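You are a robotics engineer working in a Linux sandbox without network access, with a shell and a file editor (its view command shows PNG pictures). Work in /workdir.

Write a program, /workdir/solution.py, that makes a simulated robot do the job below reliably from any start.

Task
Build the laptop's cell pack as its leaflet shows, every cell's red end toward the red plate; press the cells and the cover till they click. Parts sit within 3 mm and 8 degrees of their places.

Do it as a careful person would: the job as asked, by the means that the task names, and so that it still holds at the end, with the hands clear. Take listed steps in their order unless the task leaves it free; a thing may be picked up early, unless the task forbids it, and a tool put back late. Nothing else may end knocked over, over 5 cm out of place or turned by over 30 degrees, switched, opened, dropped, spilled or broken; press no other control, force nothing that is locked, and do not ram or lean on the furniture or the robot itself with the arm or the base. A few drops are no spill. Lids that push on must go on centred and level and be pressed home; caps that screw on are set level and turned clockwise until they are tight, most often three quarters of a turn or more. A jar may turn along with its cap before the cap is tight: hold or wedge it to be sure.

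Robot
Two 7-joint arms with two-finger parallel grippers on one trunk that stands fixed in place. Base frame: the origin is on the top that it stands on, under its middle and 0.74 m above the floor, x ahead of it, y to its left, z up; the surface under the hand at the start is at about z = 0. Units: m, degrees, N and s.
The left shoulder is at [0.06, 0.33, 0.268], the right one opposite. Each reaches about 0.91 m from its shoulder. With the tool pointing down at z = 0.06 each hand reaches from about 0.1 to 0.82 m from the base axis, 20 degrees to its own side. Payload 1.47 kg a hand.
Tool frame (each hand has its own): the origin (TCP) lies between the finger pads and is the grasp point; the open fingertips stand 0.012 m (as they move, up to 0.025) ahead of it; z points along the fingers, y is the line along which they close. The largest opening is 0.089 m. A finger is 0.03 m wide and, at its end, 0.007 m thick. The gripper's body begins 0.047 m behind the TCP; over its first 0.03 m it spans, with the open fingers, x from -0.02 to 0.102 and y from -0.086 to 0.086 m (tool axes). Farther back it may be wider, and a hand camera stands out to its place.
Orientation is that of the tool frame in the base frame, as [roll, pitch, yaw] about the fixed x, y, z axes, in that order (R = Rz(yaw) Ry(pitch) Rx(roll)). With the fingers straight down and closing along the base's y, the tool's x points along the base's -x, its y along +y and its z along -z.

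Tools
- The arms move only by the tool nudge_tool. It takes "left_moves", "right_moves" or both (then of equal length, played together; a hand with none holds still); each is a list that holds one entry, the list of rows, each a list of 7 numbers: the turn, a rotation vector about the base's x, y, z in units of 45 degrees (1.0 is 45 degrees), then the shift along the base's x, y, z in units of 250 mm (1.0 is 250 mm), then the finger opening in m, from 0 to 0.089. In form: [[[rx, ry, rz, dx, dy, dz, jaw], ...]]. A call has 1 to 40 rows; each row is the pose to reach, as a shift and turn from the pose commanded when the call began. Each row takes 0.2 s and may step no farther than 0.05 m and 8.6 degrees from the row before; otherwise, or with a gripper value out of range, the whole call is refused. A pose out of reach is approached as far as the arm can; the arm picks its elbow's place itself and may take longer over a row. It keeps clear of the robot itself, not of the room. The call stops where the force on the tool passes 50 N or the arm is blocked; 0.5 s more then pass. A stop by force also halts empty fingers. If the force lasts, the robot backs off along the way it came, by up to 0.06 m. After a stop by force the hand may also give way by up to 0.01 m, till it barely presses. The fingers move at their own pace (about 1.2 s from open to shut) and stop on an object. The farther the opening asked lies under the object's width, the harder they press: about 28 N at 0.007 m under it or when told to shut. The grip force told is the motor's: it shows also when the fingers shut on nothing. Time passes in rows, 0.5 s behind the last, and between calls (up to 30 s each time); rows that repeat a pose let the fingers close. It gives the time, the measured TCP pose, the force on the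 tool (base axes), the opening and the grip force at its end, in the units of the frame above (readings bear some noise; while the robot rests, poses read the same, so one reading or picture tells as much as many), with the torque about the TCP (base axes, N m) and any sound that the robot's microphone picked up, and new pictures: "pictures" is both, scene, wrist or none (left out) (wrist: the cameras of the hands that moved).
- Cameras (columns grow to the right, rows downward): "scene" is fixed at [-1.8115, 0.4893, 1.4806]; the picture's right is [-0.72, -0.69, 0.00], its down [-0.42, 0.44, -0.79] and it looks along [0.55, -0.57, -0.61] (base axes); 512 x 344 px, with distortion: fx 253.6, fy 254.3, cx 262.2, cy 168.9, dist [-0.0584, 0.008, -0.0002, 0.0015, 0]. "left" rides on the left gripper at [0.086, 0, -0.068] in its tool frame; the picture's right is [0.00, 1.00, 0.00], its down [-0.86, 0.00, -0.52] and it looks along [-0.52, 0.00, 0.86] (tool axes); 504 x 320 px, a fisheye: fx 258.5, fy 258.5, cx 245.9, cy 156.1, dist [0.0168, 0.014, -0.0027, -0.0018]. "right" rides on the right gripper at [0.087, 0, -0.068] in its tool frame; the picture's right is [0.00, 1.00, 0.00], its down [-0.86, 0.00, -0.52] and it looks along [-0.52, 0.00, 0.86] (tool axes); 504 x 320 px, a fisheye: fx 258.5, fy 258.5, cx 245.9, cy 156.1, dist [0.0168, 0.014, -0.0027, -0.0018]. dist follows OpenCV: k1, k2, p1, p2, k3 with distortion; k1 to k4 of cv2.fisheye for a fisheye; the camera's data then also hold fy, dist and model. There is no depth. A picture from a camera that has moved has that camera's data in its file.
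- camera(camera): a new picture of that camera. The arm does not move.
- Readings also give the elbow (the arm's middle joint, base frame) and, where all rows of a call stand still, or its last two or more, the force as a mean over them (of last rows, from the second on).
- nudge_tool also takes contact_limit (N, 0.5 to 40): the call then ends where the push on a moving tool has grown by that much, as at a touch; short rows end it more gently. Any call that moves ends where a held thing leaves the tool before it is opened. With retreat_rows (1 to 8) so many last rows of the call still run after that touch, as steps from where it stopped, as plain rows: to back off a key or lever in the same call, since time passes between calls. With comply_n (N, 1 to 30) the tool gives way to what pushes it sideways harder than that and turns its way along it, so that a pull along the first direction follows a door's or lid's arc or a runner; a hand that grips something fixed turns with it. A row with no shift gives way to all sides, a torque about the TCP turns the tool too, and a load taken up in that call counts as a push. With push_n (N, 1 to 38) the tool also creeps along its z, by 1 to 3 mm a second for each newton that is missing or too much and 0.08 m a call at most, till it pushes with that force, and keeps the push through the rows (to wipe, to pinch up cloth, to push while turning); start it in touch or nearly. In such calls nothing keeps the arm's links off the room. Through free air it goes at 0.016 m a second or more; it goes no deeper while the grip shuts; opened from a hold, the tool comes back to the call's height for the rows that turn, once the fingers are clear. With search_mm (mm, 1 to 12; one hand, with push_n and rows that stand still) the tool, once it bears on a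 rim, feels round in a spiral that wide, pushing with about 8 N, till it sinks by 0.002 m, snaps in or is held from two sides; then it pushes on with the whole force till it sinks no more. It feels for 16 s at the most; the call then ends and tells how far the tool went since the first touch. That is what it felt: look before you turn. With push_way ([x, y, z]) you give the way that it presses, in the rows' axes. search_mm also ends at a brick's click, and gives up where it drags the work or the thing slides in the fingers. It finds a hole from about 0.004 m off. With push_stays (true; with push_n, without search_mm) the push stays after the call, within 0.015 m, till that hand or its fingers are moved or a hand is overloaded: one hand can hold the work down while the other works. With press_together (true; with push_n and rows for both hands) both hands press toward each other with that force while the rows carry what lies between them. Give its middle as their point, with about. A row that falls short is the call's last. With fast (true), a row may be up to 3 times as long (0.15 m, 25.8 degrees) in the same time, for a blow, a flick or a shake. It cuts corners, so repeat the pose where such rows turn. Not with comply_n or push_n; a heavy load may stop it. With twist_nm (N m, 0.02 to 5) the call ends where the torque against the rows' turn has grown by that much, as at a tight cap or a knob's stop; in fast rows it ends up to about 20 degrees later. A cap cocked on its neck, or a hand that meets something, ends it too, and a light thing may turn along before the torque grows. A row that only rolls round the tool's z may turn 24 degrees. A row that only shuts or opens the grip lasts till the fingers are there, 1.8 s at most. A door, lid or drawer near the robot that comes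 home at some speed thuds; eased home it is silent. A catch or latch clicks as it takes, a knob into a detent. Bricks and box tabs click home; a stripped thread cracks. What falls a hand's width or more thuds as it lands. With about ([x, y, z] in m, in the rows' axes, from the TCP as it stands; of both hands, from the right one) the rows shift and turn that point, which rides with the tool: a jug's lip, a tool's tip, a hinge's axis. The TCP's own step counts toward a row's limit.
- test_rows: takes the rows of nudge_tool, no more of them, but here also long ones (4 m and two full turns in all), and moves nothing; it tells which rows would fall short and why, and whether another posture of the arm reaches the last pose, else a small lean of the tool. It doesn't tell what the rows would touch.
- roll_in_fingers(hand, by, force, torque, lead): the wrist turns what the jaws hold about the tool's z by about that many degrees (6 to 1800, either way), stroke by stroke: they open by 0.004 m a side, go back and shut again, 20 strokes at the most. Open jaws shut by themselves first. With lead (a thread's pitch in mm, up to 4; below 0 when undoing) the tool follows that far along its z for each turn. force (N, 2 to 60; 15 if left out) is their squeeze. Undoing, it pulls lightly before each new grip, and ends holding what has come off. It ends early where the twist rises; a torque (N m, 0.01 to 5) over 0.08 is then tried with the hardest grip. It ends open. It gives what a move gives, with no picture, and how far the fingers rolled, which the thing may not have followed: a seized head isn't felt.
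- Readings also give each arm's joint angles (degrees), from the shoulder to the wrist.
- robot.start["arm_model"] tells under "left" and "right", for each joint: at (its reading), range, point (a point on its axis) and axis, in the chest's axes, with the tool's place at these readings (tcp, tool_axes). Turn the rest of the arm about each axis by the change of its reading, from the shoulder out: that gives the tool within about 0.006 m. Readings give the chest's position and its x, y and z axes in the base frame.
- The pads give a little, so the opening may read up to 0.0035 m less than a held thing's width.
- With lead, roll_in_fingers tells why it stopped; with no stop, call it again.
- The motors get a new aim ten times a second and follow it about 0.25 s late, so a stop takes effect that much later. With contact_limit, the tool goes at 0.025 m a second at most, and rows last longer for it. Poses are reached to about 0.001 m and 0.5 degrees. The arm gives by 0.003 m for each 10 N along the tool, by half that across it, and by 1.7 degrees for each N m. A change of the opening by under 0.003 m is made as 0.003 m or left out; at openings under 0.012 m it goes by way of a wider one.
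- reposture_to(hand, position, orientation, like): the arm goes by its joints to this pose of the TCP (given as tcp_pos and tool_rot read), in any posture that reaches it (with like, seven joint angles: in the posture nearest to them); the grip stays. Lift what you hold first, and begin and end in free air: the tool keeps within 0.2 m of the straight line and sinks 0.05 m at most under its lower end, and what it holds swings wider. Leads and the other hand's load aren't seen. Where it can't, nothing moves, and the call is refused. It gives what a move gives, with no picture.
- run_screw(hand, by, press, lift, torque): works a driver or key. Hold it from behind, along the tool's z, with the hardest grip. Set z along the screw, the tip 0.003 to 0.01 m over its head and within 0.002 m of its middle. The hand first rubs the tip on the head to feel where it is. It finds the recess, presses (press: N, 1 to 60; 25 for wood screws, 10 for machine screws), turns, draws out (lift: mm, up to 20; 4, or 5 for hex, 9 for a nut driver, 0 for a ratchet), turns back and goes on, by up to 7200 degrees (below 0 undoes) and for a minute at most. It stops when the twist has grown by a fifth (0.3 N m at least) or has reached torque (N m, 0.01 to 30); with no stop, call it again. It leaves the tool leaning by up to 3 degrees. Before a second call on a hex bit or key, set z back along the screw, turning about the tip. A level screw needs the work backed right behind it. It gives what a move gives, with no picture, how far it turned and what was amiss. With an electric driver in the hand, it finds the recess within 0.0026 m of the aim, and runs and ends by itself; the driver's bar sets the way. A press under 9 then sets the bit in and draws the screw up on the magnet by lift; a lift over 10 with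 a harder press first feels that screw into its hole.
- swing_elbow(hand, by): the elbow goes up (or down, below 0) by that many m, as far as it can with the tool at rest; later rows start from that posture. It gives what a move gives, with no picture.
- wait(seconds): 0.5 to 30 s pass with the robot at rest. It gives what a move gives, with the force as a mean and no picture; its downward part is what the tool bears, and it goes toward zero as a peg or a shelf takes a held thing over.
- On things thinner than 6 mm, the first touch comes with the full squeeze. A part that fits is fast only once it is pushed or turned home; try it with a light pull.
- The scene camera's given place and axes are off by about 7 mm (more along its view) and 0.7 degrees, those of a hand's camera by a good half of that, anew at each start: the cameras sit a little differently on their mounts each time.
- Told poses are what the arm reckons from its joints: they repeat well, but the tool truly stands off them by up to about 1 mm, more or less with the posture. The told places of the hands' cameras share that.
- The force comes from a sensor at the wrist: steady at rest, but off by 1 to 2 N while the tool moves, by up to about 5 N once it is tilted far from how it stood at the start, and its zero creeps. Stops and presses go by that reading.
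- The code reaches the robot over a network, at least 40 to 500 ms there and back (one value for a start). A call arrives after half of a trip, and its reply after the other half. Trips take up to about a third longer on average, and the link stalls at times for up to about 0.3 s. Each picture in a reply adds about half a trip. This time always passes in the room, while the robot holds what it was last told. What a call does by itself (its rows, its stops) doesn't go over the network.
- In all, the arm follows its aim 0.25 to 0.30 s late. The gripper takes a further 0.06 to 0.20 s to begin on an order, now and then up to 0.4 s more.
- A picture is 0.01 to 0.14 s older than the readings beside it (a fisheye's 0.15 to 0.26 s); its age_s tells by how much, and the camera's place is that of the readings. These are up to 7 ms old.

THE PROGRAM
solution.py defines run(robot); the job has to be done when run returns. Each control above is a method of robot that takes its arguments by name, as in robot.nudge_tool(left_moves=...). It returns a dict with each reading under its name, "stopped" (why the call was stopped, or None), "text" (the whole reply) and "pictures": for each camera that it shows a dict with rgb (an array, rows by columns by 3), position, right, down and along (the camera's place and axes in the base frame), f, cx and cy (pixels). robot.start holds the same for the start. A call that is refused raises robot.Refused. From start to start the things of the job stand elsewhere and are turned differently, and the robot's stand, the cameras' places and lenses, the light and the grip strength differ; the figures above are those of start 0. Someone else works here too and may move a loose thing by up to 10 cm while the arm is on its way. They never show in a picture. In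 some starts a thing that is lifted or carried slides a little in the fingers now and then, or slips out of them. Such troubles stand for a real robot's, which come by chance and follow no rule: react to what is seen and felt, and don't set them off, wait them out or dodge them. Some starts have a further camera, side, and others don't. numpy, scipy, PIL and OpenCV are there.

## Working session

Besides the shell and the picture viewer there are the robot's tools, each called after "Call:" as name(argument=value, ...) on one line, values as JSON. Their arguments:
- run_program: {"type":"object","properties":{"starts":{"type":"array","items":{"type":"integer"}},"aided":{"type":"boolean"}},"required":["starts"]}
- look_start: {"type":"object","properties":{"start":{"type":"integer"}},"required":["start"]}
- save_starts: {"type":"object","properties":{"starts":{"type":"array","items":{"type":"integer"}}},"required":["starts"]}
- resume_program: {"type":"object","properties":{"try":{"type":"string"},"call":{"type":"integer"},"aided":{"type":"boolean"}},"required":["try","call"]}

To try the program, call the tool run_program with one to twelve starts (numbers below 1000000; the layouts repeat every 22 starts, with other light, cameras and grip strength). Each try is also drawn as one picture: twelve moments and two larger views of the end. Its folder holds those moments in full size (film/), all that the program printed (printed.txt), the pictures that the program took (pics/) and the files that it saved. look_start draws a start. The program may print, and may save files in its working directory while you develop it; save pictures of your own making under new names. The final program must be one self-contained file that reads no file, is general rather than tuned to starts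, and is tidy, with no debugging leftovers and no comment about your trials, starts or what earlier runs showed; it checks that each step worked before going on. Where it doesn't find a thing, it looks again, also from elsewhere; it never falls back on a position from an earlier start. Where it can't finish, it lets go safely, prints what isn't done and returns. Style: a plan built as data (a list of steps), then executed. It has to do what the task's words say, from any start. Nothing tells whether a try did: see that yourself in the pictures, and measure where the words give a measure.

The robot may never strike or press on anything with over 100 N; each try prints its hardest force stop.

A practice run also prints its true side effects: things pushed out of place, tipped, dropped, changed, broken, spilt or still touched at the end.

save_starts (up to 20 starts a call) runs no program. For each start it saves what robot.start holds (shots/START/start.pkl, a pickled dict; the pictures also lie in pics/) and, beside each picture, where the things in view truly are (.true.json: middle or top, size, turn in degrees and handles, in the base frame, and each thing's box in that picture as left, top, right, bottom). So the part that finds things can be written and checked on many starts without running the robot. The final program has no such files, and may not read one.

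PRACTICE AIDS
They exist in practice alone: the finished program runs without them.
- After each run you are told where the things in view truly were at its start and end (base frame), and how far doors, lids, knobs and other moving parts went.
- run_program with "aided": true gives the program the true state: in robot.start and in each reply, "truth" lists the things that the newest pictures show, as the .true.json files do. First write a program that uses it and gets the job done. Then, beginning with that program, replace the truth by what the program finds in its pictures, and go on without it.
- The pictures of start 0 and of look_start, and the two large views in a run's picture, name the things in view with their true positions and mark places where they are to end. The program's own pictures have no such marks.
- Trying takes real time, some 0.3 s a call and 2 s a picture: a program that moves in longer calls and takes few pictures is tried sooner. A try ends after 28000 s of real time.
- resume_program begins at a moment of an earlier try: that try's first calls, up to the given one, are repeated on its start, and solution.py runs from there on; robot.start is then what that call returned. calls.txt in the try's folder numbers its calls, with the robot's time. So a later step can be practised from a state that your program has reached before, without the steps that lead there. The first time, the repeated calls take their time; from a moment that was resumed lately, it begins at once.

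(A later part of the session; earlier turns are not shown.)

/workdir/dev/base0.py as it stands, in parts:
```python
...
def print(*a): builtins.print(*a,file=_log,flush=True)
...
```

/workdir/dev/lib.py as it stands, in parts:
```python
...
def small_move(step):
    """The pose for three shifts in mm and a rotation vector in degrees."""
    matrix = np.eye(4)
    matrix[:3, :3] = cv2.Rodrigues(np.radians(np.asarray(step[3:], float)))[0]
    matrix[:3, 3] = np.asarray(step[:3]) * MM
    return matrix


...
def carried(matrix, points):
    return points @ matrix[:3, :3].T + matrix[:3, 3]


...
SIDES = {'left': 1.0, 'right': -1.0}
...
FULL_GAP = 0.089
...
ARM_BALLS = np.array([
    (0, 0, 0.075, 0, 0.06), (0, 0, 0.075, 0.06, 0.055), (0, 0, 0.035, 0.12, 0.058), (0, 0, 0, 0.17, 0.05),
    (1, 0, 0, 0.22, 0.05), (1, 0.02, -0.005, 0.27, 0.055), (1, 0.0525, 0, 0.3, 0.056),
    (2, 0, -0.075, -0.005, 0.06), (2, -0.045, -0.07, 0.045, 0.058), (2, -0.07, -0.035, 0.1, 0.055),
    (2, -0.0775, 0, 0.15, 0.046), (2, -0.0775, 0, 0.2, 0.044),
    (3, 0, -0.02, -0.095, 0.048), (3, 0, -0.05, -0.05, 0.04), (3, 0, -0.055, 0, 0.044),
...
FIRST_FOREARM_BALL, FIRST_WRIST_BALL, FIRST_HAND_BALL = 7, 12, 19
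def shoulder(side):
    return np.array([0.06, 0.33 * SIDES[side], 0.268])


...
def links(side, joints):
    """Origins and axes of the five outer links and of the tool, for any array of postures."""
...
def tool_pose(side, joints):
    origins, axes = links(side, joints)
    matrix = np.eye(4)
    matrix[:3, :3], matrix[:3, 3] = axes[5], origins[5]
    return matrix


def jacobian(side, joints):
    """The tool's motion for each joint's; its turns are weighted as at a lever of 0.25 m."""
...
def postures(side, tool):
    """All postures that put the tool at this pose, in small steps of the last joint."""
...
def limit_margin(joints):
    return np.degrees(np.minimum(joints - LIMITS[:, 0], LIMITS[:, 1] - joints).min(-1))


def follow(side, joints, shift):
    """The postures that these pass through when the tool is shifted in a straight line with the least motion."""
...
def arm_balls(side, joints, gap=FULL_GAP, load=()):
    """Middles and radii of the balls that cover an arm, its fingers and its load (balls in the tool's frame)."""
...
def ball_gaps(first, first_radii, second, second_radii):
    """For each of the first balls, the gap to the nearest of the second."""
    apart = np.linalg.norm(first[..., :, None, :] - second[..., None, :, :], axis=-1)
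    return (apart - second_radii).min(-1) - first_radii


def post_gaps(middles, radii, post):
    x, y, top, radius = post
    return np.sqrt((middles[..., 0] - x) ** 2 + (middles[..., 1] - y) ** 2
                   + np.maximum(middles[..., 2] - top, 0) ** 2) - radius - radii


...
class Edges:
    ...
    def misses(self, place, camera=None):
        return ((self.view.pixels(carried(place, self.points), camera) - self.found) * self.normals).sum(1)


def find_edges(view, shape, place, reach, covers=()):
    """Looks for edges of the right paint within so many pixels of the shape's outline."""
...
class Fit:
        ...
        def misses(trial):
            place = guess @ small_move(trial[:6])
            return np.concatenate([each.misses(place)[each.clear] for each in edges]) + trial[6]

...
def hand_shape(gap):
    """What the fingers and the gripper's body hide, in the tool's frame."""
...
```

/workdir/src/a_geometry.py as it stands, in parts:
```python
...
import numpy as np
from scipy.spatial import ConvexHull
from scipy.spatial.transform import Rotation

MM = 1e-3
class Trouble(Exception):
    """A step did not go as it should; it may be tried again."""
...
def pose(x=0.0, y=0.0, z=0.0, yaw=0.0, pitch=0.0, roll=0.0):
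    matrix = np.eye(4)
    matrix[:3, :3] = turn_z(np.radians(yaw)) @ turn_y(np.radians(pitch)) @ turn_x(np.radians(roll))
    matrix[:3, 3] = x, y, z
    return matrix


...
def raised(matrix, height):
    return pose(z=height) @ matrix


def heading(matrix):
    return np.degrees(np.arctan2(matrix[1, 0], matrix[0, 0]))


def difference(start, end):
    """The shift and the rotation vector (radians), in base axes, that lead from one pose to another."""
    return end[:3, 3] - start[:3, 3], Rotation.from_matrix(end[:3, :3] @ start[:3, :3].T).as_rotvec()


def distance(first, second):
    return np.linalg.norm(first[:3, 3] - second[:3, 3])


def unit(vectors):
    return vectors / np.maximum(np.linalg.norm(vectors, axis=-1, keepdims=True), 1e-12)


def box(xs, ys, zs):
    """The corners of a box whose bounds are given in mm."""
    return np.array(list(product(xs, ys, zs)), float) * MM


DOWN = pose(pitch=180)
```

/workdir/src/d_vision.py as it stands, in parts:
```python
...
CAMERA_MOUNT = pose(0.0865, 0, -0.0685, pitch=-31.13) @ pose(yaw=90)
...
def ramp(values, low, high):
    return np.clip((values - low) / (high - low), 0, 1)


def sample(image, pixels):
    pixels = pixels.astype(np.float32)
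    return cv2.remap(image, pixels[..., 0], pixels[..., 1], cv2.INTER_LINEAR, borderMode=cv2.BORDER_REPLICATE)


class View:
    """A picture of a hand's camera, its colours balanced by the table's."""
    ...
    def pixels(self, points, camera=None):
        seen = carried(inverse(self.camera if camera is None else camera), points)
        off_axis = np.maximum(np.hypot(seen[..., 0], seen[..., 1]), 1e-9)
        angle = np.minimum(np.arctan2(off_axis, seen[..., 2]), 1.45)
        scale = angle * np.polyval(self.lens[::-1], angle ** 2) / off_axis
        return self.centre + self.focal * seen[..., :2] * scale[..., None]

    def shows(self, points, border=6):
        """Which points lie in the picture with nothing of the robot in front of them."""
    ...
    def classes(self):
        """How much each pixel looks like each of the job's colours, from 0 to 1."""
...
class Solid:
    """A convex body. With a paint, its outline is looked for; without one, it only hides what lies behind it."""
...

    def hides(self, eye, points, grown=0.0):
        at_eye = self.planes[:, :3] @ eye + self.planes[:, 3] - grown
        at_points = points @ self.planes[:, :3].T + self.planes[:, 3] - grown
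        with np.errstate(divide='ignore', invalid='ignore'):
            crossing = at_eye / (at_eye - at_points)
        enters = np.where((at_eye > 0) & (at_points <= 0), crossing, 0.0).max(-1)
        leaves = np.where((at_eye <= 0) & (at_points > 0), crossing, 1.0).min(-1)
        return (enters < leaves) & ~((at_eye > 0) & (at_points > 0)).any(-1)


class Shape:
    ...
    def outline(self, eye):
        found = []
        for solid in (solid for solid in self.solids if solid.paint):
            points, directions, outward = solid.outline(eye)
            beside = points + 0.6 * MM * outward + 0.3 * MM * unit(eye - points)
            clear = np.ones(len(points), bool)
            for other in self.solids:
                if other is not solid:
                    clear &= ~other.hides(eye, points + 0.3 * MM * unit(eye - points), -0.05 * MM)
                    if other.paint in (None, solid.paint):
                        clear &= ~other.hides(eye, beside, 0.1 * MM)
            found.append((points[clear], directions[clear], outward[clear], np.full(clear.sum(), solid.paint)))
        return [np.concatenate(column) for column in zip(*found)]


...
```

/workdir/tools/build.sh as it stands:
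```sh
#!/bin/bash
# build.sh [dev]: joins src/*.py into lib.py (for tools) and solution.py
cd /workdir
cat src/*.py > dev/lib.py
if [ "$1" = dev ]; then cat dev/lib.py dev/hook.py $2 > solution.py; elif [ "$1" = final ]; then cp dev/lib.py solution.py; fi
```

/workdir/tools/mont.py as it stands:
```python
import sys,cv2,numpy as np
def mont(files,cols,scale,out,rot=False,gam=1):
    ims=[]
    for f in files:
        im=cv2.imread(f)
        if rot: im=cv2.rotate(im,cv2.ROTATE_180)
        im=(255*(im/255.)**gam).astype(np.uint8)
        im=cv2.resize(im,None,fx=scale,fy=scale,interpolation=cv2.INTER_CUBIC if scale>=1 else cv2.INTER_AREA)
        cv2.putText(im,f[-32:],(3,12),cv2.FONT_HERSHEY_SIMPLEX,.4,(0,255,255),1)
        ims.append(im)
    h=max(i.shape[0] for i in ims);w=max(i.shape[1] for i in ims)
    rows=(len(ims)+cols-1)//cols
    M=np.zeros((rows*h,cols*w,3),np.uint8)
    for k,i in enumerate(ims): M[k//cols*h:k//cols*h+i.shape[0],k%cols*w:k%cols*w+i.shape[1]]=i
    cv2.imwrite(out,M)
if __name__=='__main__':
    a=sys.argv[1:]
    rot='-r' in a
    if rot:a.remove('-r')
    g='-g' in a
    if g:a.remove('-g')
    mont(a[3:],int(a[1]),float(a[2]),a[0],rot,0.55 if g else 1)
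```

View /workdir/tmp/m.png

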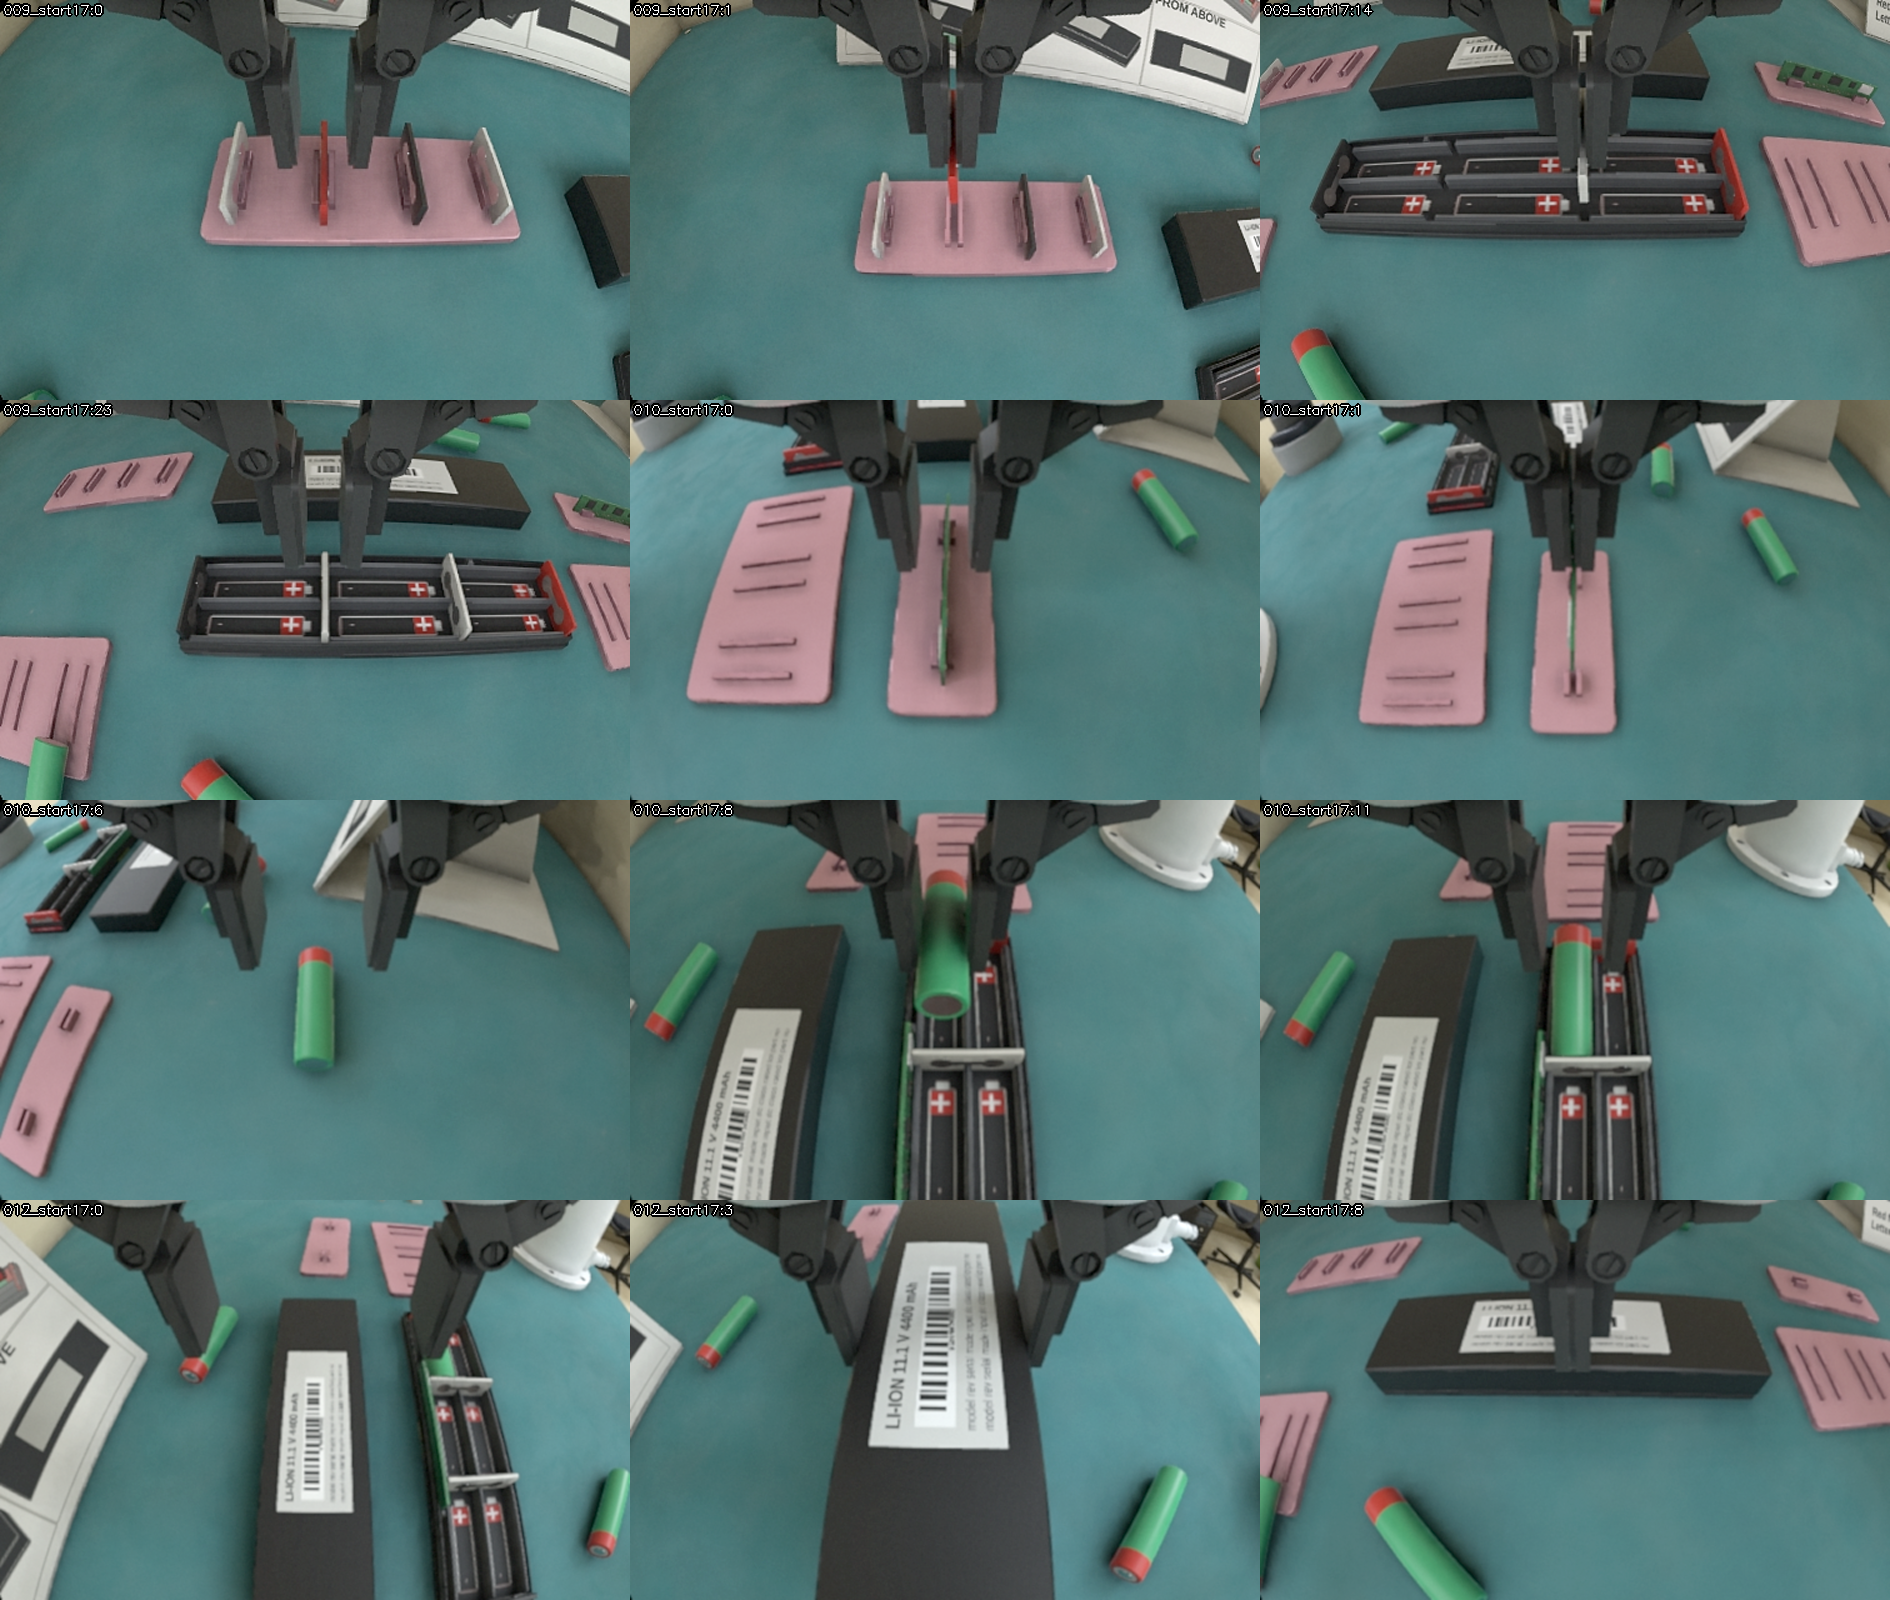

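```bash
cd /workdir && git init -q 2>/dev/null; printf 'runs\nshots\ntmp\npics\nstart0\n__pycache__\n' > .gitignore
python3 - <<'E'
import re
s=open('src/a_geometry.py').read()
s=s.replace("from scipy.spatial import ConvexHull\n","from scipy.sparse.csgraph import dijkstra\nfrom scipy.spatial import ConvexHull\n")
open('src/a_geometry.py','w').write(s)
s=open('src/d_vision.py').read()
s=s.replace('''    def hides(self, eye, points, grown=0.0):
        at_eye''','''    def gaps(self, points):
        return (points @ self.planes[:, :3].T + self.planes[:, 3]).max(-1)

    def hides(self, eye, points, grown=0.0):
        at_eye''')
s=s.replace('''            beside = points + 0.6 * MM * outward + 0.3 * MM * unit(eye - points)
            clear = np.ones(len(points), bool)
            for other in self.solids:
                if other is not solid:
                    clear &= ~other.hides(eye, points + 0.3 * MM * unit(eye - points), -0.05 * MM)
                    if other.paint in (None, solid.paint):
                        clear &= ~other.hides(eye, beside, 0.1 * MM)
''','''            toward, beside = unit(eye - points), points + 0.6 * MM * outward
            clear = np.ones(len(points), bool)
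            for other in self.solids:
                if other is not solid:
                    clear &= ~other.hides(eye, points + 0.3 * MM * toward, -0.05 * MM)
                    if other.paint is None:
                        clear &= ~other.hides(eye, beside + 0.3 * MM * toward, 0.1 * MM)
                    elif other.paint == solid.paint:
                        clear &= ~other.hides(eye, 2 * beside - eye, 0.1 * MM)
''')
open('src/d_vision.py','w').write(s)
E
cat > src/g_motion.py <<'E'
# ---------------------------------------------------------------- moving the arms

CLUTTER = 0.03
MAST = [(0, 0, 0.9, 0.035), (0, 0, 0.05, 0.065)]
HEAD = (np.array([[0.0, 0.0, 0.85]]), np.array([0.1]))
COLUMN_RADIUS = 0.063
JOINT_WEIGHTS = np.array([1.0, 1.0, 0.8, 0.8, 0.4, 0.4, 0.2])


def column(side):
    return (*shoulder(side), COLUMN_RADIUS)


class Room:
    """The walls ahead and to the left, and the stands. Until these are seen, the far half of the table is taken."""

    def __init__(self):
        self.walls = np.array([0.7, 0.5])
        self.stands = [Solid(box((400, 1000), (-1000, 1000), (-100, 265)))]

    def gaps(self, middles, radii):
        gaps = [(self.walls - middles[..., :2]).min(-1) - 0.02] + [stand.gaps(middles) - 0.01 for stand in self.stands]
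        return np.min(gaps, 0) - radii


@dataclass
class Visit:
    """A pose of one arm's tool, and the postures on its way straight up from there."""
    arm: 'Arm'
    tool: np.ndarray
    rise: float
    way: np.ndarray
    gap: float
    load: tuple
    cost: float

    @property
    def hover(self):
        return raised(self.tool, self.rise)

    def balls(self):
        middles, radii = arm_balls(self.arm.side, self.way[[0, -1]], self.gap, self.load)
        return middles.reshape(-1, 3), np.tile(radii, 2)


class Body:
    """The robot, with its latest readings."""

    def __init__(self, robot):
        self.robot, self.reply, self.room = robot, robot.start, Room()
        self.clicks = 0
        self.random = np.random.default_rng(0)
        self.arms = [Arm(self, side) for side in SIDES]

    def call(self, control, **arguments):
        try:
            self.reply = getattr(self.robot, control)(**arguments)
        except self.robot.Refused as refusal:
            raise Trouble(f'{control} was refused: {refusal}')
        self.clicks += any(sound in str(self.reply.get('heard')) for sound in ('snap', 'click'))
        return self.reply['stopped']


class Arm:
    def __init__(self, body, side):
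        self.body, self.side = body, side
        self.mount, self.calibrated = CAMERA_MOUNT, False
        self.aim, self.jaw = self.tool, FULL_GAP
        self.held, self.hold = None, None
        self.shunned = []

    def reading(self, name):
        return np.array(self.body.reply[f'{self.side}_{name}'])

    @property
    def tool(self):
        return pose(*self.reading('tcp_pos'), *self.reading('tool_rot')[::-1])

    @property
    def joints(self):
        return np.radians(self.reading('joint angles'))

    @property
    def gap(self):
        return float(self.reading('finger_gap'))

    @property
    def other(self):
        return next(arm for arm in self.body.arms if arm is not self)

    @property
    def load(self):
        return self.held.kind.balls(self.hold) if self.held else ()

    def balls(self):
        return arm_balls(self.side, self.joints, self.gap, self.load)

    def clearance(self, joints, gap, load, other=None, low=False):
        """The least gap to the room and the robot for each posture. When low, the hand may come down to the table."""
        middles, radii = arm_balls(self.side, joints, gap, load)
        gaps = np.min([self.body.room.gaps(middles, radii), ball_gaps(middles, radii, *HEAD)]
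                      + [post_gaps(middles, radii, post) for post in MAST + [column(self.other.side)]], 0)
        fore, wrist = np.s_[FIRST_FOREARM_BALL:], np.s_[FIRST_WRIST_BALL:]
        lowest = np.s_[:len(ARM_BALLS) if low else None]
        parts = [gaps, (middles[..., 2] - radii - CLUTTER)[..., lowest],
                 post_gaps(middles[..., fore, :], radii[fore], column(self.side)),
                 ball_gaps(middles[..., wrist, :], radii[wrist],
                           middles[..., :FIRST_FOREARM_BALL, :], radii[:FIRST_FOREARM_BALL])]
        if other:
            parts.append(ball_gaps(middles, radii, *other) - 0.01)
        return np.min([part.min(-1) for part in parts], 0)

    def visit(self, tool, rise=0.0, gap=FULL_GAP, load=(), start=None):
        """The best way for this arm to come down to a pose from so far above, or None if there is none."""
        joints = postures(self.side, tool)
        joints = joints[limit_margin(joints) > 4]
        for shunned in self.shunned:
            joints = joints[abs(joints - shunned).max(1) > 0.25]
        if not len(joints):
            return None
        start = self.joints if start is None else start

        def costs(ways):
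            room = self.clearance(ways, gap, load, low=True).min(1)
            margin = limit_margin(ways).min(1)
            agility = np.linalg.svd(jacobian(self.side, ways), compute_uv=False)[..., -1].min(1)
            effort = np.linalg.norm((ways[:, -1] - start) * JOINT_WEIGHTS, axis=1)
            cost = (3 * ramp(room, 0.05, 0) ** 2 + 2 * ramp(margin, 20, 4) ** 2 + 2 * ramp(agility, 0.1, 0.02) ** 2
                    + 0.4 * effort + 2 * ramp(links(self.side, ways[:, 0])[0][:, 2, 2], 0.5, 0.2))
            return np.where((room > 0) & (margin > 4) & (agility > 0.02), cost, np.inf)

        cost = costs(joints[:, None])
        best = np.argsort(cost)[:np.isfinite(cost).sum()]
        if not len(best):
            return None
        ways = follow(self.side, joints[np.r_[best[:6], best[6::4]]], np.array([0, 0, rise]))
        cost = costs(ways)
        return Visit(self, tool, rise, ways[cost.argmin()], gap, load, cost.min()) if np.isfinite(cost.min()) else None

    def route(self, goal, other):
        """Postures that lead to the goal on straight lines of the joints, clear of everything."""
        start, gap, load = self.joints, self.gap, self.load
        at_ends = self.clearance(np.array([start, goal]), gap, load, other)

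        def free(joints):
            from_ends = np.linalg.norm((joints[:, None] - [start, goal]) * JOINT_WEIGHTS, axis=-1)
            needed = np.minimum((at_ends + 0.03 * from_ends).min(1), 0.02) - 0.004
            return (self.clearance(joints, gap, load, other) > needed) & (limit_margin(joints) > -1)

        random, nodes, tested = self.body.random, np.array([start, goal]), {}
        for spread in (0.0, 0.25, 0.5, 0.9):
            if spread:
                extra = start + random.uniform(0, 1, (300, 1)) * (goal - start)
                extra += random.normal(0, spread, extra.shape) * random.uniform(0.3, 1, (300, 1))
                nodes = np.vstack([nodes, extra[free(extra) & (limit_margin(extra) > 8)][:60]])
            lengths = np.linalg.norm((nodes[:, None] - nodes) * JOINT_WEIGHTS, axis=-1) + 0.1
            for _ in range(500):
                for edge in (edge for edge, passable in tested.items() if not passable):
                    lengths[edge] = lengths[edge[::-1]] = 0
                before = dijkstra(lengths, indices=0, return_predecessors=True)[1]
                if before[1] < 0:
                    break
                path = [1]
                while path[0]:
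                    path.insert(0, before[path[0]])
                for edge in zip(path, path[1:]):
                    if edge not in tested:
                        ends = nodes[list(edge)]
                        tested[edge] = free(np.linspace(*ends, 3 + int(abs(ends[1] - ends[0]).max() / 0.05))).all()
                    if not tested[edge]:
                        break
                else:
                    return list(nodes[path[1:]])
        self.shunned.append(goal)
        raise Trouble(f'the {self.side} arm finds no free way')

    def swing(self, goal, tool=None):
        """Goes to a posture by the joints, in parts along which the tool keeps near a straight line."""
        track = links(self.side, np.linspace(self.joints, goal, 13))[0][:, 5]
        astray = np.linalg.norm(track - np.linspace(track[0], track[-1], 13), axis=1).max()
        if astray > 0.12 or track[:, 2].min() < track[[0, -1], 2].min() - 0.03:
            self.swing((self.joints + goal) / 2)
            return self.swing(goal, tool)
        tool = tool_pose(self.side, goal) if tool is None else tool
        try:
            stopped = self.body.call('reposture_to', hand=self.side, position=tool[:3, 3].tolist(),
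                                     orientation=Rotation.from_matrix(tool[:3, :3]).as_euler('xyz', True).tolist(),
                                     like=np.degrees(goal).tolist())
        except Trouble:
            self.shunned.append(goal)
            raise
        self.settle(tool)
        if stopped:
            raise Trouble(f'the {self.side} arm was stopped on its way: {stopped}')

    def travel(self, goal, tool=None):
        *stops, _ = self.route(goal, self.other.balls())
        for stop in stops:
            self.swing(stop)
        self.swing(goal, tool)

    def park(self, clear_of):
        """Gets out of the way of these balls, unless it is already."""
        if ball_gaps(*self.balls(), *clear_of)[4:].min() > 0.06 and self.tool[2, 3] > 0.2:
            return
        spots = [pose(*shoulder(self.side)[:2], height, angle) @ pose(reach, yaw=yaw) @ DOWN for
                 angle, reach, height, yaw in product(range(-120, 121, 30), (0.2, 0.32), (0.34, 0.5), (0,))]
        joints = np.vstack([postures(self.side, spot)[::5] for spot in spots])
        joints = joints[(limit_margin(joints) > 10) & (self.clearance(joints, self.gap, self.load, self.other.balls()) > 0.02)]
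        gaps = ball_gaps(*arm_balls(self.side, joints, self.gap, self.load), *clear_of)
        cost = (np.linalg.norm((joints - self.joints) * JOINT_WEIGHTS, axis=1) + 10 * ramp(gaps.min(1), 0.04, 0)
                + 4 * ramp(gaps[:, FIRST_FOREARM_BALL:].min(1), 0.25, 0.05))
        if not len(cost) or gaps[cost.argmin()].min() < 0.01:
            raise Trouble(f'the {self.side} arm cannot make way')
        self.travel(joints[cost.argmin()])

    def go_above(self, visit, *later):
        """Goes to the top of a visit's way, the other arm making way for this visit and the later ones."""
        try:
            self.other.park([np.concatenate(each) for each in zip(*(each.balls() for each in (visit, *later)))])
        except Trouble:
            self.shunned.append(visit.way[0])
            raise
        self.travel(visit.way[-1], visit.hover)

    def settle(self, aim):
        """Keeps track of the pose that the arm is told to hold, which lies near the one that it reads."""
        shift, turn = difference(self.tool, aim)
        self.aim = self.tool
        self.aim[:3, 3] += np.clip(shift, -0.7 * MM, 0.7 * MM)
        self.aim[:3, :3] = Rotation.from_rotvec(np.clip(turn, -0.005, 0.005)).as_matrix() @ self.aim[:3, :3]

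    def rows(self, target, stride, rests=0):
        shift, turn = difference(self.aim, target)
        count = int(np.ceil(max(np.linalg.norm(shift) / stride, np.linalg.norm(turn) / 0.14, 0.1)))
        shares = np.r_[np.linspace(0, 1, min(count, 40 - rests) + 1)[1:], np.ones(rests)]
        rows = [[*(share * np.degrees(turn) / 45), *(share * shift / 0.25), self.jaw] for share in shares]
        return {f'{self.side}_moves': [np.array(rows).tolist()]}

    def move(self, target, stride=0.03, rests=0, **options):
        """Moves through free air on a straight line."""
        stopped = self.body.call('nudge_tool', **self.rows(target, stride, rests), **options)
        self.settle(target)
        if stopped or distance(self.tool, target) > 4 * MM:
            raise Trouble(f'the {self.side} hand did not get to its pose: {stopped}')

    def feel(self, target, force=3.0, stride=1.5 * MM):
        """Moves on a straight line till something is touched; tells whether that was so."""
        stopped = self.body.call('nudge_tool', **self.rows(target, stride), contact_limit=force)
        self.settle(self.tool if stopped else target)
        return bool(stopped)

    def push(self, depth):
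        """Aims that much lower, against whatever is there; gives the upward force."""
        target = raised(self.aim, -depth)
        stopped = self.body.call('nudge_tool', **self.rows(target, 2 * MM, 2))
        self.aim = self.tool if stopped else target
        return np.inf if stopped else self.reading('force')[2]

    def grip(self, opening):
        self.jaw = float(opening)
        self.body.call('nudge_tool', **self.rows(self.aim, 1.0))

    def view(self, picture):
        covers = [(hand_shape(self.gap), self.tool)]
        return View(picture, self.tool, self.mount, covers)

    def look(self, target=None):
        """A picture of the hand's camera, after a move if there is a target."""
        self.move(self.aim if target is None else target, rests=0 if target is None else 2, pictures='wrist')
        return self.view(self.body.reply['pictures'][self.side])


E
cat > dev/hook.py <<'E'


# ================================================================ development hook
import pickle, time, traceback, builtins
np.set_printoptions(precision=2, suppress=True, linewidth=200)
_log = open('log.txt', 'w'); SHOTS = []; TAG = ['']; T0 = time.process_time(); TRUTH = {}
def note(*a): builtins.print(*a, file=_log, flush=True)
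def ps(m): return '(%.1f %.1f %.1f|%.1f)' % (*m[:3, 3] * 1e3, heading(m))
def things(r):
    t = r.get('truth')
    return (t['things'] if isinstance(t, dict) else t) or []
class Spy:
    def __init__(s, robot): s.r = robot; s.start = robot.start; s.Refused = robot.Refused; s.n = 0; s.last = robot.start
    def __getattr__(s, name):
        def call(**k):
            s.n += 1
            try: r = getattr(s.r, name)(**k)
            except s.Refused as e:
                note(f'#{s.n} {name} REFUSED', e, k if name != 'nudge_tool' else ''); raise
            if name == 'test_rows':
                note(f'#{s.n} test', r['text'][:300]); return r
            s.last = r
            h = k.get('hand') or ('left' if 'left_moves' in k else 'right')
            x = ''
            if name == 'reposture_to': x = 'J%s off %.0f' % (np.round(r[h + '_joint angles']).astype(int), abs(np.array(k['like']) - r[h + '_joint angles']).max())
            elif name == 'nudge_tool':
                w = np.array(k[h + '_moves'][0]); x = 'd%s r%.1f n%d%s%s' % (w[-1, 3:6] * 250, np.linalg.norm(w[-1, :3]) * 45, len(w), ' lim%g' % k['contact_limit'] if 'contact_limit' in k else '', ' PIC%d' % len(SHOTS) if 'pictures' in k else '')
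            note(f"  #{s.n} t{r['time_s']:.0f} {name[:3]} {h[0]} {x} -> {np.array(r[h + '_tcp_pos']) * 1e3} g{r[h + '_finger_gap'] * 1e3:.1f} F{np.array(r[h + '_force'])}", r.get('heard') or '', 'STOP ' + r['stopped'][:110] if r['stopped'] else '')
            return r
        return call
_view = Arm.view
def view_(self, picture):
    v = _view(self, picture); v.n = len(SHOTS); v.truth = things(self.body.reply)
    SHOTS.append(dict(pic={**picture, 'rgb': cv2.imencode('.png', picture['rgb'])[1]}, tool=self.tool, mount=self.mount, gap=self.gap, hand=self.side, tag=TAG[0], truth=v.truth,
                      held=self.held and self.held.kind.name, hold=self.hold, call=self.body.robot.n, joints=[a.joints for a in self.body.arms]))
    return v
Arm.view = view_
def guarded(main):
    def run(robot):
        try: main(Spy(robot))
        except Exception:
            note(traceback.format_exc()); print('CRASH', traceback.format_exc()[-600:])
        finally:
            note('cpu %.0f' % (time.process_time() - T0)); pickle.dump(SHOTS, open('shots.pkl', 'wb'))
    return run
E
cat > dev/survey0.py <<'E'
def table_extent(views):
    xs,ys=np.arange(-0.1,0.9,.01),np.arange(-0.3,1.2,.01)
    P=np.stack([*np.meshgrid(xs,ys,indexing='ij'),np.zeros((len(xs),len(ys)))],-1)
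    seen=np.zeros(P.shape[:2],np.uint8)
    for v in views:
        seen|=(sample(v.classes()['table'],v.pixels(P))>.5)&v.shows(P)
    seen=cv2.morphologyEx(seen,cv2.MORPH_OPEN,np.ones((4,4),np.uint8))
    return xs[seen.any(1)].max(),ys[seen.any(0)].max()
def main(robot):
    b=Body(robot); L,R=b.arms
    views=[a.view(robot.start['pictures'][a.side]) for a in b.arms]
    for a,x,y,yaw in [(L,.3,.3,0),(L,.3,.3,180),(L,.3,.55,180),(L,.3,.55,0),(R,.3,-.25,0),(R,.3,-.25,180),(R,.3,0.02,180),(R,.3,0.02,0)]:
        e=table_extent(views); b.room.walls[1]=max(.5,e[1]); note('extent',e)
        t=time.process_time(); v=a.visit(pose(x,y,.34,yaw)@DOWN); note(a.side,x,y,yaw,v and v.cost,'%.2f'%(time.process_time()-t))
        if not v: continue
        try:
            a.go_above(v); TAG[0]=f'{x},{y},{yaw}'; views.append(a.look())
        except Trouble as e: note('TROUBLE',e); print(e)
run=guarded(main)
E
tools/build.sh dev dev/survey0.py && python3 -c "import solution" && rm -f log.txt; git add -A >/dev/null; git commit -qm start
```

```text
bash: git: command not found
bash: git: command not found
```

Call:
run_program(starts=[0,4], aided=true)

```text
start 0: the program ran to its end; ended at 35 s after 16 calls; force stops 0; side effects: none; picture: runs/014_start0/film.png
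truly, at the start (base frame, m): lower battery shell middle [0.269, 0.011, 0.006], turned -93.0 degrees; black contact plate middle [0.363, 0.212, 0.014], turned -90.0 degrees; white contact plate middle [0.363, 0.292, 0.014], turned -90.0 degrees; white contact plate middle [0.363, 0.172, 0.014], turned -90.0 degrees; red contact plate middle [0.363, 0.252, 0.014], turned -90.0 degrees; green guard board middle [0.327, -0.215, 0.014], turned -58.0 degrees; green lithium cell middle [0.536, 0.34, 0.009], turned -125.0 degrees; green lithium cell middle [0.151, 0.108, 0.009], turned 179.0 degrees; green lithium cell middle [0.453, 0.134, 0.009], turned -39.0 degrees; green lithium cell middle [0.091, -0.215, 0.009], turned -35.0 degrees; green lithium cell middle [0.119, -0.254, 0.009], turned 2.0 degrees; green lithium cell middle [0.466, -0.062, 0.009], turned -98.0 degrees; battery cover middle [0.359, 0.026, 0.01], turned -87.0 degrees; battery leaflet middle [0.633, 0.036, 0.133], turned -87.0 degrees; pink board rack middle [0.327, -0.215, 0.006], turned -58.0 degrees; pink plate rack middle [0.363, 0.232, 0.006], turned -90.0 degrees
truly, at the end (base frame, m): lower battery shell middle [0.269, 0.011, 0.006], turned -93.0 degrees; black contact plate middle [0.363, 0.212, 0.014], turned -90.0 degrees; white contact plate middle [0.363, 0.292, 0.014], turned -90.0 degrees; white contact plate middle [0.363, 0.172, 0.014], turned -90.0 degrees; red contact plate middle [0.363, 0.252, 0.014], turned -90.0 degrees; green guard board middle [0.327, -0.215, 0.014], turned -58.0 degrees; green lithium cell middle [0.536, 0.34, 0.009], turned -125.0 degrees; green lithium cell middle [0.151, 0.108, 0.009], turned 179.0 degrees; green lithium cell middle [0.453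, 0.134, 0.009], turned -39.0 degrees; green lithium cell middle [0.091, -0.215, 0.009], turned -35.0 degrees; green lithium cell middle [0.119, -0.254, 0.009], turned 2.0 degrees; green lithium cell middle [0.466, -0.062, 0.009], turned -98.0 degrees; battery cover middle [0.359, 0.026, 0.01], turned -87.0 degrees; pink cell rest middle [0.171, -0.129, 0.004], turned -90.0 degrees; pink plate rack middle [0.363, 0.232, 0.006], turned -90.0 degrees; pink cell rest middle [0.258, 0.25, 0.004], turned -90.0 degrees

start 4: the program ran to its end; ended at 39 s after 16 calls; force stops 0; side effects: none; picture: runs/014_start4/film.png
truly, at the start (base frame, m): lower battery shell middle [0.257, 0.334, 0.006], turned -81.0 degrees; black contact plate middle [0.356, 0.544, 0.014], turned -96.0 degrees; white contact plate middle [0.364, 0.624, 0.014], turned -96.0 degrees; white contact plate middle [0.352, 0.505, 0.014], turned -96.0 degrees; red contact plate middle [0.36, 0.584, 0.014], turned -96.0 degrees; green guard board middle [0.401, 0.124, 0.014], turned -117.0 degrees; green lithium cell middle [0.521, 0.517, 0.009], turned -151.0 degrees; green lithium cell middle [0.163, 0.457, 0.009], turned 62.0 degrees; green lithium cell middle [0.444, 0.378, 0.009], turned 71.0 degrees; green lithium cell middle [0.106, 0.013, 0.009], turned 119.0 degrees; green lithium cell middle [0.166, 0.23, 0.009], turned 117.0 degrees; green lithium cell middle [0.156, 0.136, 0.009], turned -167.0 degrees; battery cover middle [0.366, 0.332, 0.01], turned -96.0 degrees; pink board rack middle [0.401, 0.124, 0.006], turned -117.0 degrees; letter y keycap middle [0.326, -0.052, 0.006], turned 80.0 degrees; battery leaflet middle [0.624, 0.249, 0.133], turned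 -101.0 degrees
truly, at the end (base frame, m): lower battery shell middle [0.257, 0.334, 0.006], turned -81.0 degrees; black contact plate middle [0.356, 0.544, 0.014], turned -96.0 degrees; white contact plate middle [0.364, 0.624, 0.014], turned -96.0 degrees; white contact plate middle [0.352, 0.505, 0.014], turned -96.0 degrees; red contact plate middle [0.36, 0.584, 0.014], turned -96.0 degrees; green guard board middle [0.401, 0.124, 0.014], turned -117.0 degrees; green lithium cell middle [0.521, 0.517, 0.009], turned -151.0 degrees; green lithium cell middle [0.163, 0.457, 0.009], turned 62.0 degrees; green lithium cell middle [0.444, 0.378, 0.009], turned 71.0 degrees; green lithium cell middle [0.106, 0.013, 0.009], turned 119.0 degrees; green lithium cell middle [0.166, 0.23, 0.009], turned 117.0 degrees; green lithium cell middle [0.156, 0.136, 0.009], turned -167.0 degrees; battery cover middle [0.366, 0.332, 0.01], turned -96.0 degrees; pink cell rest middle [0.258, 0.55, 0.004], turned -90.0 degrees; letter y keycap middle [0.326, -0.052, 0.006], turned 80.0 degrees; pink plate rack middle [0.358, 0.564, 0.006], turned -96.0 degrees
```

```bash
cd /workdir; cut -c1-190 runs/014_start4/log.txt | grep -v nud; cat > tools/vis.py <<'E'
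import sys; sys.path.insert(0,'/workdir/dev')
from lib import *
import pickle,glob,time
np.set_printoptions(precision=2,suppress=True,linewidth=170)
def tool_of(p,r):
    m=np.eye(4); m[:3,:3]=Rotation.from_euler('xyz',r,degrees=True).as_matrix(); m[:3,3]=p; return m
def he_mount(x):
    m=CAMERA_MOUNT@small_move([0,0,0,*x[3:6]]); m[:3,3]+=np.array(x[:3])*MM; return m
def ps(m): return '(%.1f %.1f %.1f|%.1f)' % (*m[:3, 3] * 1e3, heading(m))
def shots(r): return pickle.load(open(glob.glob(f'/workdir/runs/*{r}/shots.pkl')[-1] if '_' in r else r,'rb'))
def vw(s,mount=None):
    pic={**s['pic'],'rgb':cv2.imdecode(s['pic']['rgb'],1)}
    v=View(pic,s['tool'],s['mount'] if mount is None else mount,[(hand_shape(s['gap']),s['tool'])]); v.s=s; return v
def tpose(t): return pose(*t['centre'],yaw=t['yaw'])
def img(view,k=1,g=.7):
    return cv2.resize((255*np.clip(view.rgb[...,::-1]/255,0,1)**g).astype(np.uint8),None,fx=k,fy=k,interpolation=cv2.INTER_CUBIC if k>=1 else cv2.INTER_AREA)
def draw(view,items,k=2,crop=None,g=.7,rot=True):
    im=img(view,k,g); allp=[]
    for shape,place,covers in items:
        e=find_edges(view,shape,place,2,covers); px=view.pixels(carried(place,e.points)); m=e.misses(place); allp.append(px)
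        for p,c,d in zip(px,e.clear,m):
            cv2.circle(im,tuple(int(round(v*16)) for v in (p+.5)*k-.5),14,(0,255,255) if c and abs(d)<1 else (255,0,255),-1,cv2.LINE_AA,4)
    if crop:
        p=np.vstack(allp); c=(p.min(0)+p.max(0))/2*k if len(p) else np.zeros(2)
        im=cv2.getRectSubPix(im,crop,(float(round(c[0])),float(round(c[1]))))
    return im[::-1,::-1].copy() if rot else im
def grid(ims,cols,f='/workdir/tmp/m.png'):
    h=max(i.shape[0] for i in ims); w=max(i.shape[1] for i in ims); M=np.zeros((-(-len(ims)//cols)*h,cols*w,3),np.uint8)
    for k,i in enumerate(ims): M[k//cols*h:k//cols*h+i.shape[0],k%cols*w:k%cols*w+i.shape[1]]=i
    cv2.imwrite(f,M)
def label(im,t):
    im=np.ascontiguousarray(im); cv2.putText(im,t,(3,14),0,.45,(0,0,0),3); cv2.putText(im,t,(3,14),0,.45,(255,255,255),1); return im
E
cat > tools/see.py <<'E'
from vis import *
# see.py cols scale run:i,j run:all
cols=int(sys.argv[1]); k=float(sys.argv[2]); ims=[]
for a in sys.argv[3:]:
    r,i=a.split(':'); A=shots(r)
    for j in (range(len(A)) if i=='all' else map(int,i.split(','))):
        ims.append(label(img(vw(A[j]),k)[::-1,::-1],f"{r}:{j} {A[j]['hand'][0]} {A[j]['tag']}"))
grid(ims,cols)
E
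python3 tools/see.py 4 0.9 014_start0:all 014_start4:2,3,4,5,6,9
```

```text
extent (np.float64(0.8099999999999996), np.float64(1.0100000000000011))
left 0.3 0.3 0 0.6902959261622268 0.01
  #1 t2 rep l J[-43 -57  28 135  23  98 156] off 0 -> [299.6 299.6 339.3] g88.8 F[0.2 0.1 0.2]  
extent (np.float64(0.8099999999999996), np.float64(1.0200000000000011))
left 0.3 0.3 180 0.31123212294664276 0.01
  #3 t8 rep l J[-17 -49  14 136  11  92  -7] off 2 -> [299.8 300.  339.6] g88.8 F[-0.2  0.   0. ]  
extent (np.float64(0.8099999999999996), np.float64(1.0200000000000011))
left 0.3 0.55 180 0.22183231856124258 0.01
  #5 t11 rep l J[-25 -31 -13 126  -7  84 -35] off 1 -> [300.  549.  340.2] g88.8 F[-0.2 -0.1  0. ]  
extent (np.float64(0.8099999999999996), np.float64(1.0200000000000011))
left 0.3 0.55 0 0.2508684544834667 0.01
  #7 t18 rep l J[-28 -30 -11 126  -6  84 143] off 2 -> [299.8 550.1 339.9] g88.8 F[-0.1  0.   0.1]  
extent (np.float64(0.8099999999999996), np.float64(1.0200000000000011))
right 0.3 -0.25 0 0.4772113941636371 0.01
  #9 t21 rep r J[  33  -45   -9  135   -6   90 -154] off 1 -> [ 299.9 -250.1  340.3] g88.8 F[-0.2 -0.1  0. ]  
extent (np.float64(0.8099999999999996), np.float64(1.0200000000000011))
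right 0.3 -0.25 180 0.25031159585833884 0.01
  #11 t27 rep r J[ 29 -44  -6 135  -5  89  24] off 0 -> [ 300.2 -250.2  339.9] g88.8 F[ 0.1  0.1 -0.1]  
extent (np.float64(0.8099999999999996), np.float64(1.0200000000000011))
right 0.3 0.02 180 0.3141593044344122 0.01
  #13 t31 rep r J[ 43 -11  11 110   2  80  54] off 2 -> [300.5  19.7 339.9] g88.8 F[ 0.1 -0.2  0.1]  
extent (np.float64(0.8099999999999996), np.float64(1.0200000000000011))
right 0.3 0.02 0 0.25152572987278093 0.01
  #15 t38 rep r J[  46  -11    8  110    2   80 -126] off 1 -> [300.5  19.9 339.8] g88.8 F[-0.1 -0.1 -0.1]  
cpu 1
```

View /workdir/tmp/m.png

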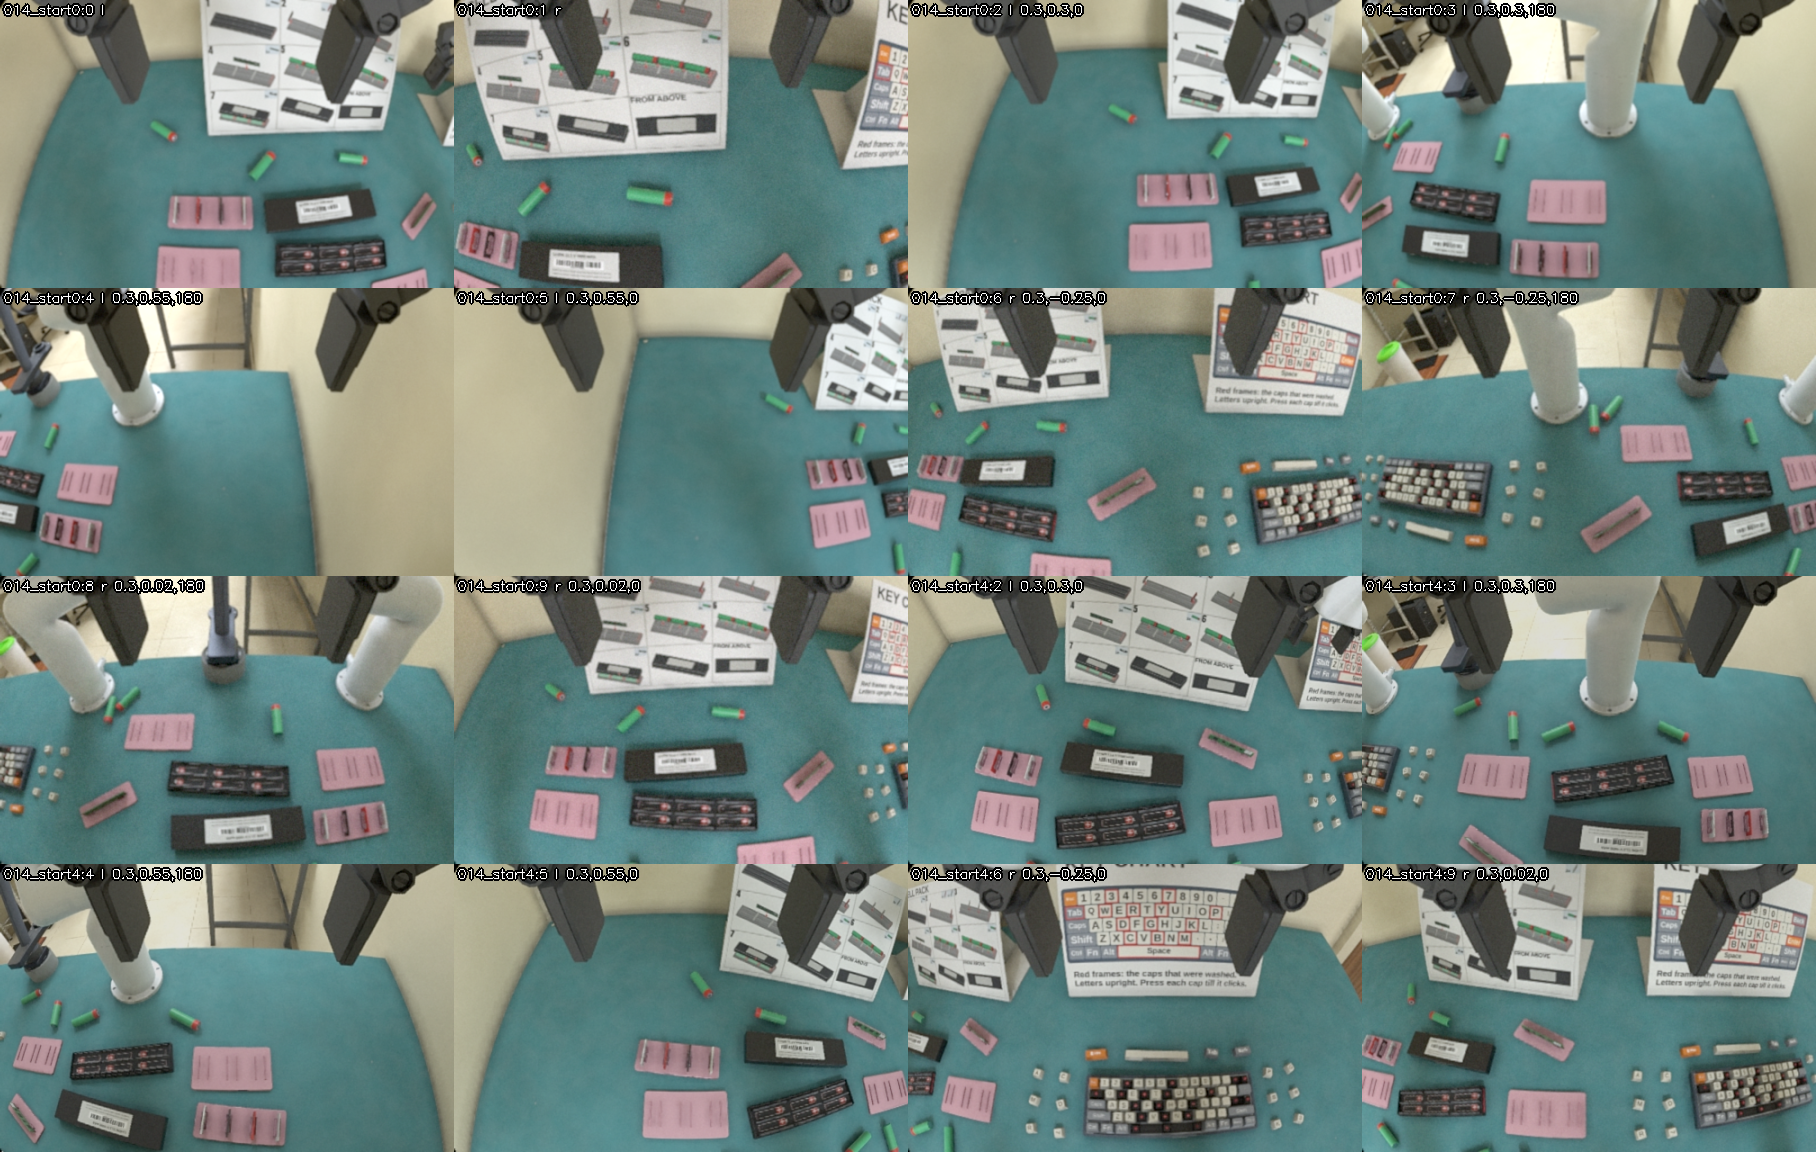

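```bash
cd /workdir && cat > tools/t0.py <<'E'
from vis import *
from scipy.optimize import least_squares
for r,ids in (('014_start0',(7,8)),('014_start4',(3,7,8))):
    A=shots(r); obs=[]
    for i in ids:
        v=vw(A[i]); R,G,B=cv2.split(v.rgb); m=(G>1.4*B)&(G>1.2*R)&(G>130); m[:180]=0; m[:,:420]=0
        if m.sum()>10: obs.append((v,np.array(np.nonzero(m)).mean(1)[::-1]))
    f=least_squares(lambda p:np.concatenate([v.pixels(p)-o for v,o in obs]),[-.2,-.8,0]); print(len(obs),f.x,f.fun)
E
python3 tools/t0.py; python3 tools/mont.py tmp/m.png 2 1.6 shots/0/pics/000_scene.png shots/4/pics/000_scene.png
```

```text
2 [-0.87 -1.91 -0.37] [ 0.05  0.18 -0.06 -0.19]
3 [-0.7  -1.41 -0.28] [ 1.71 -6.16  2.43 -0.04 -4.32  5.76]
```

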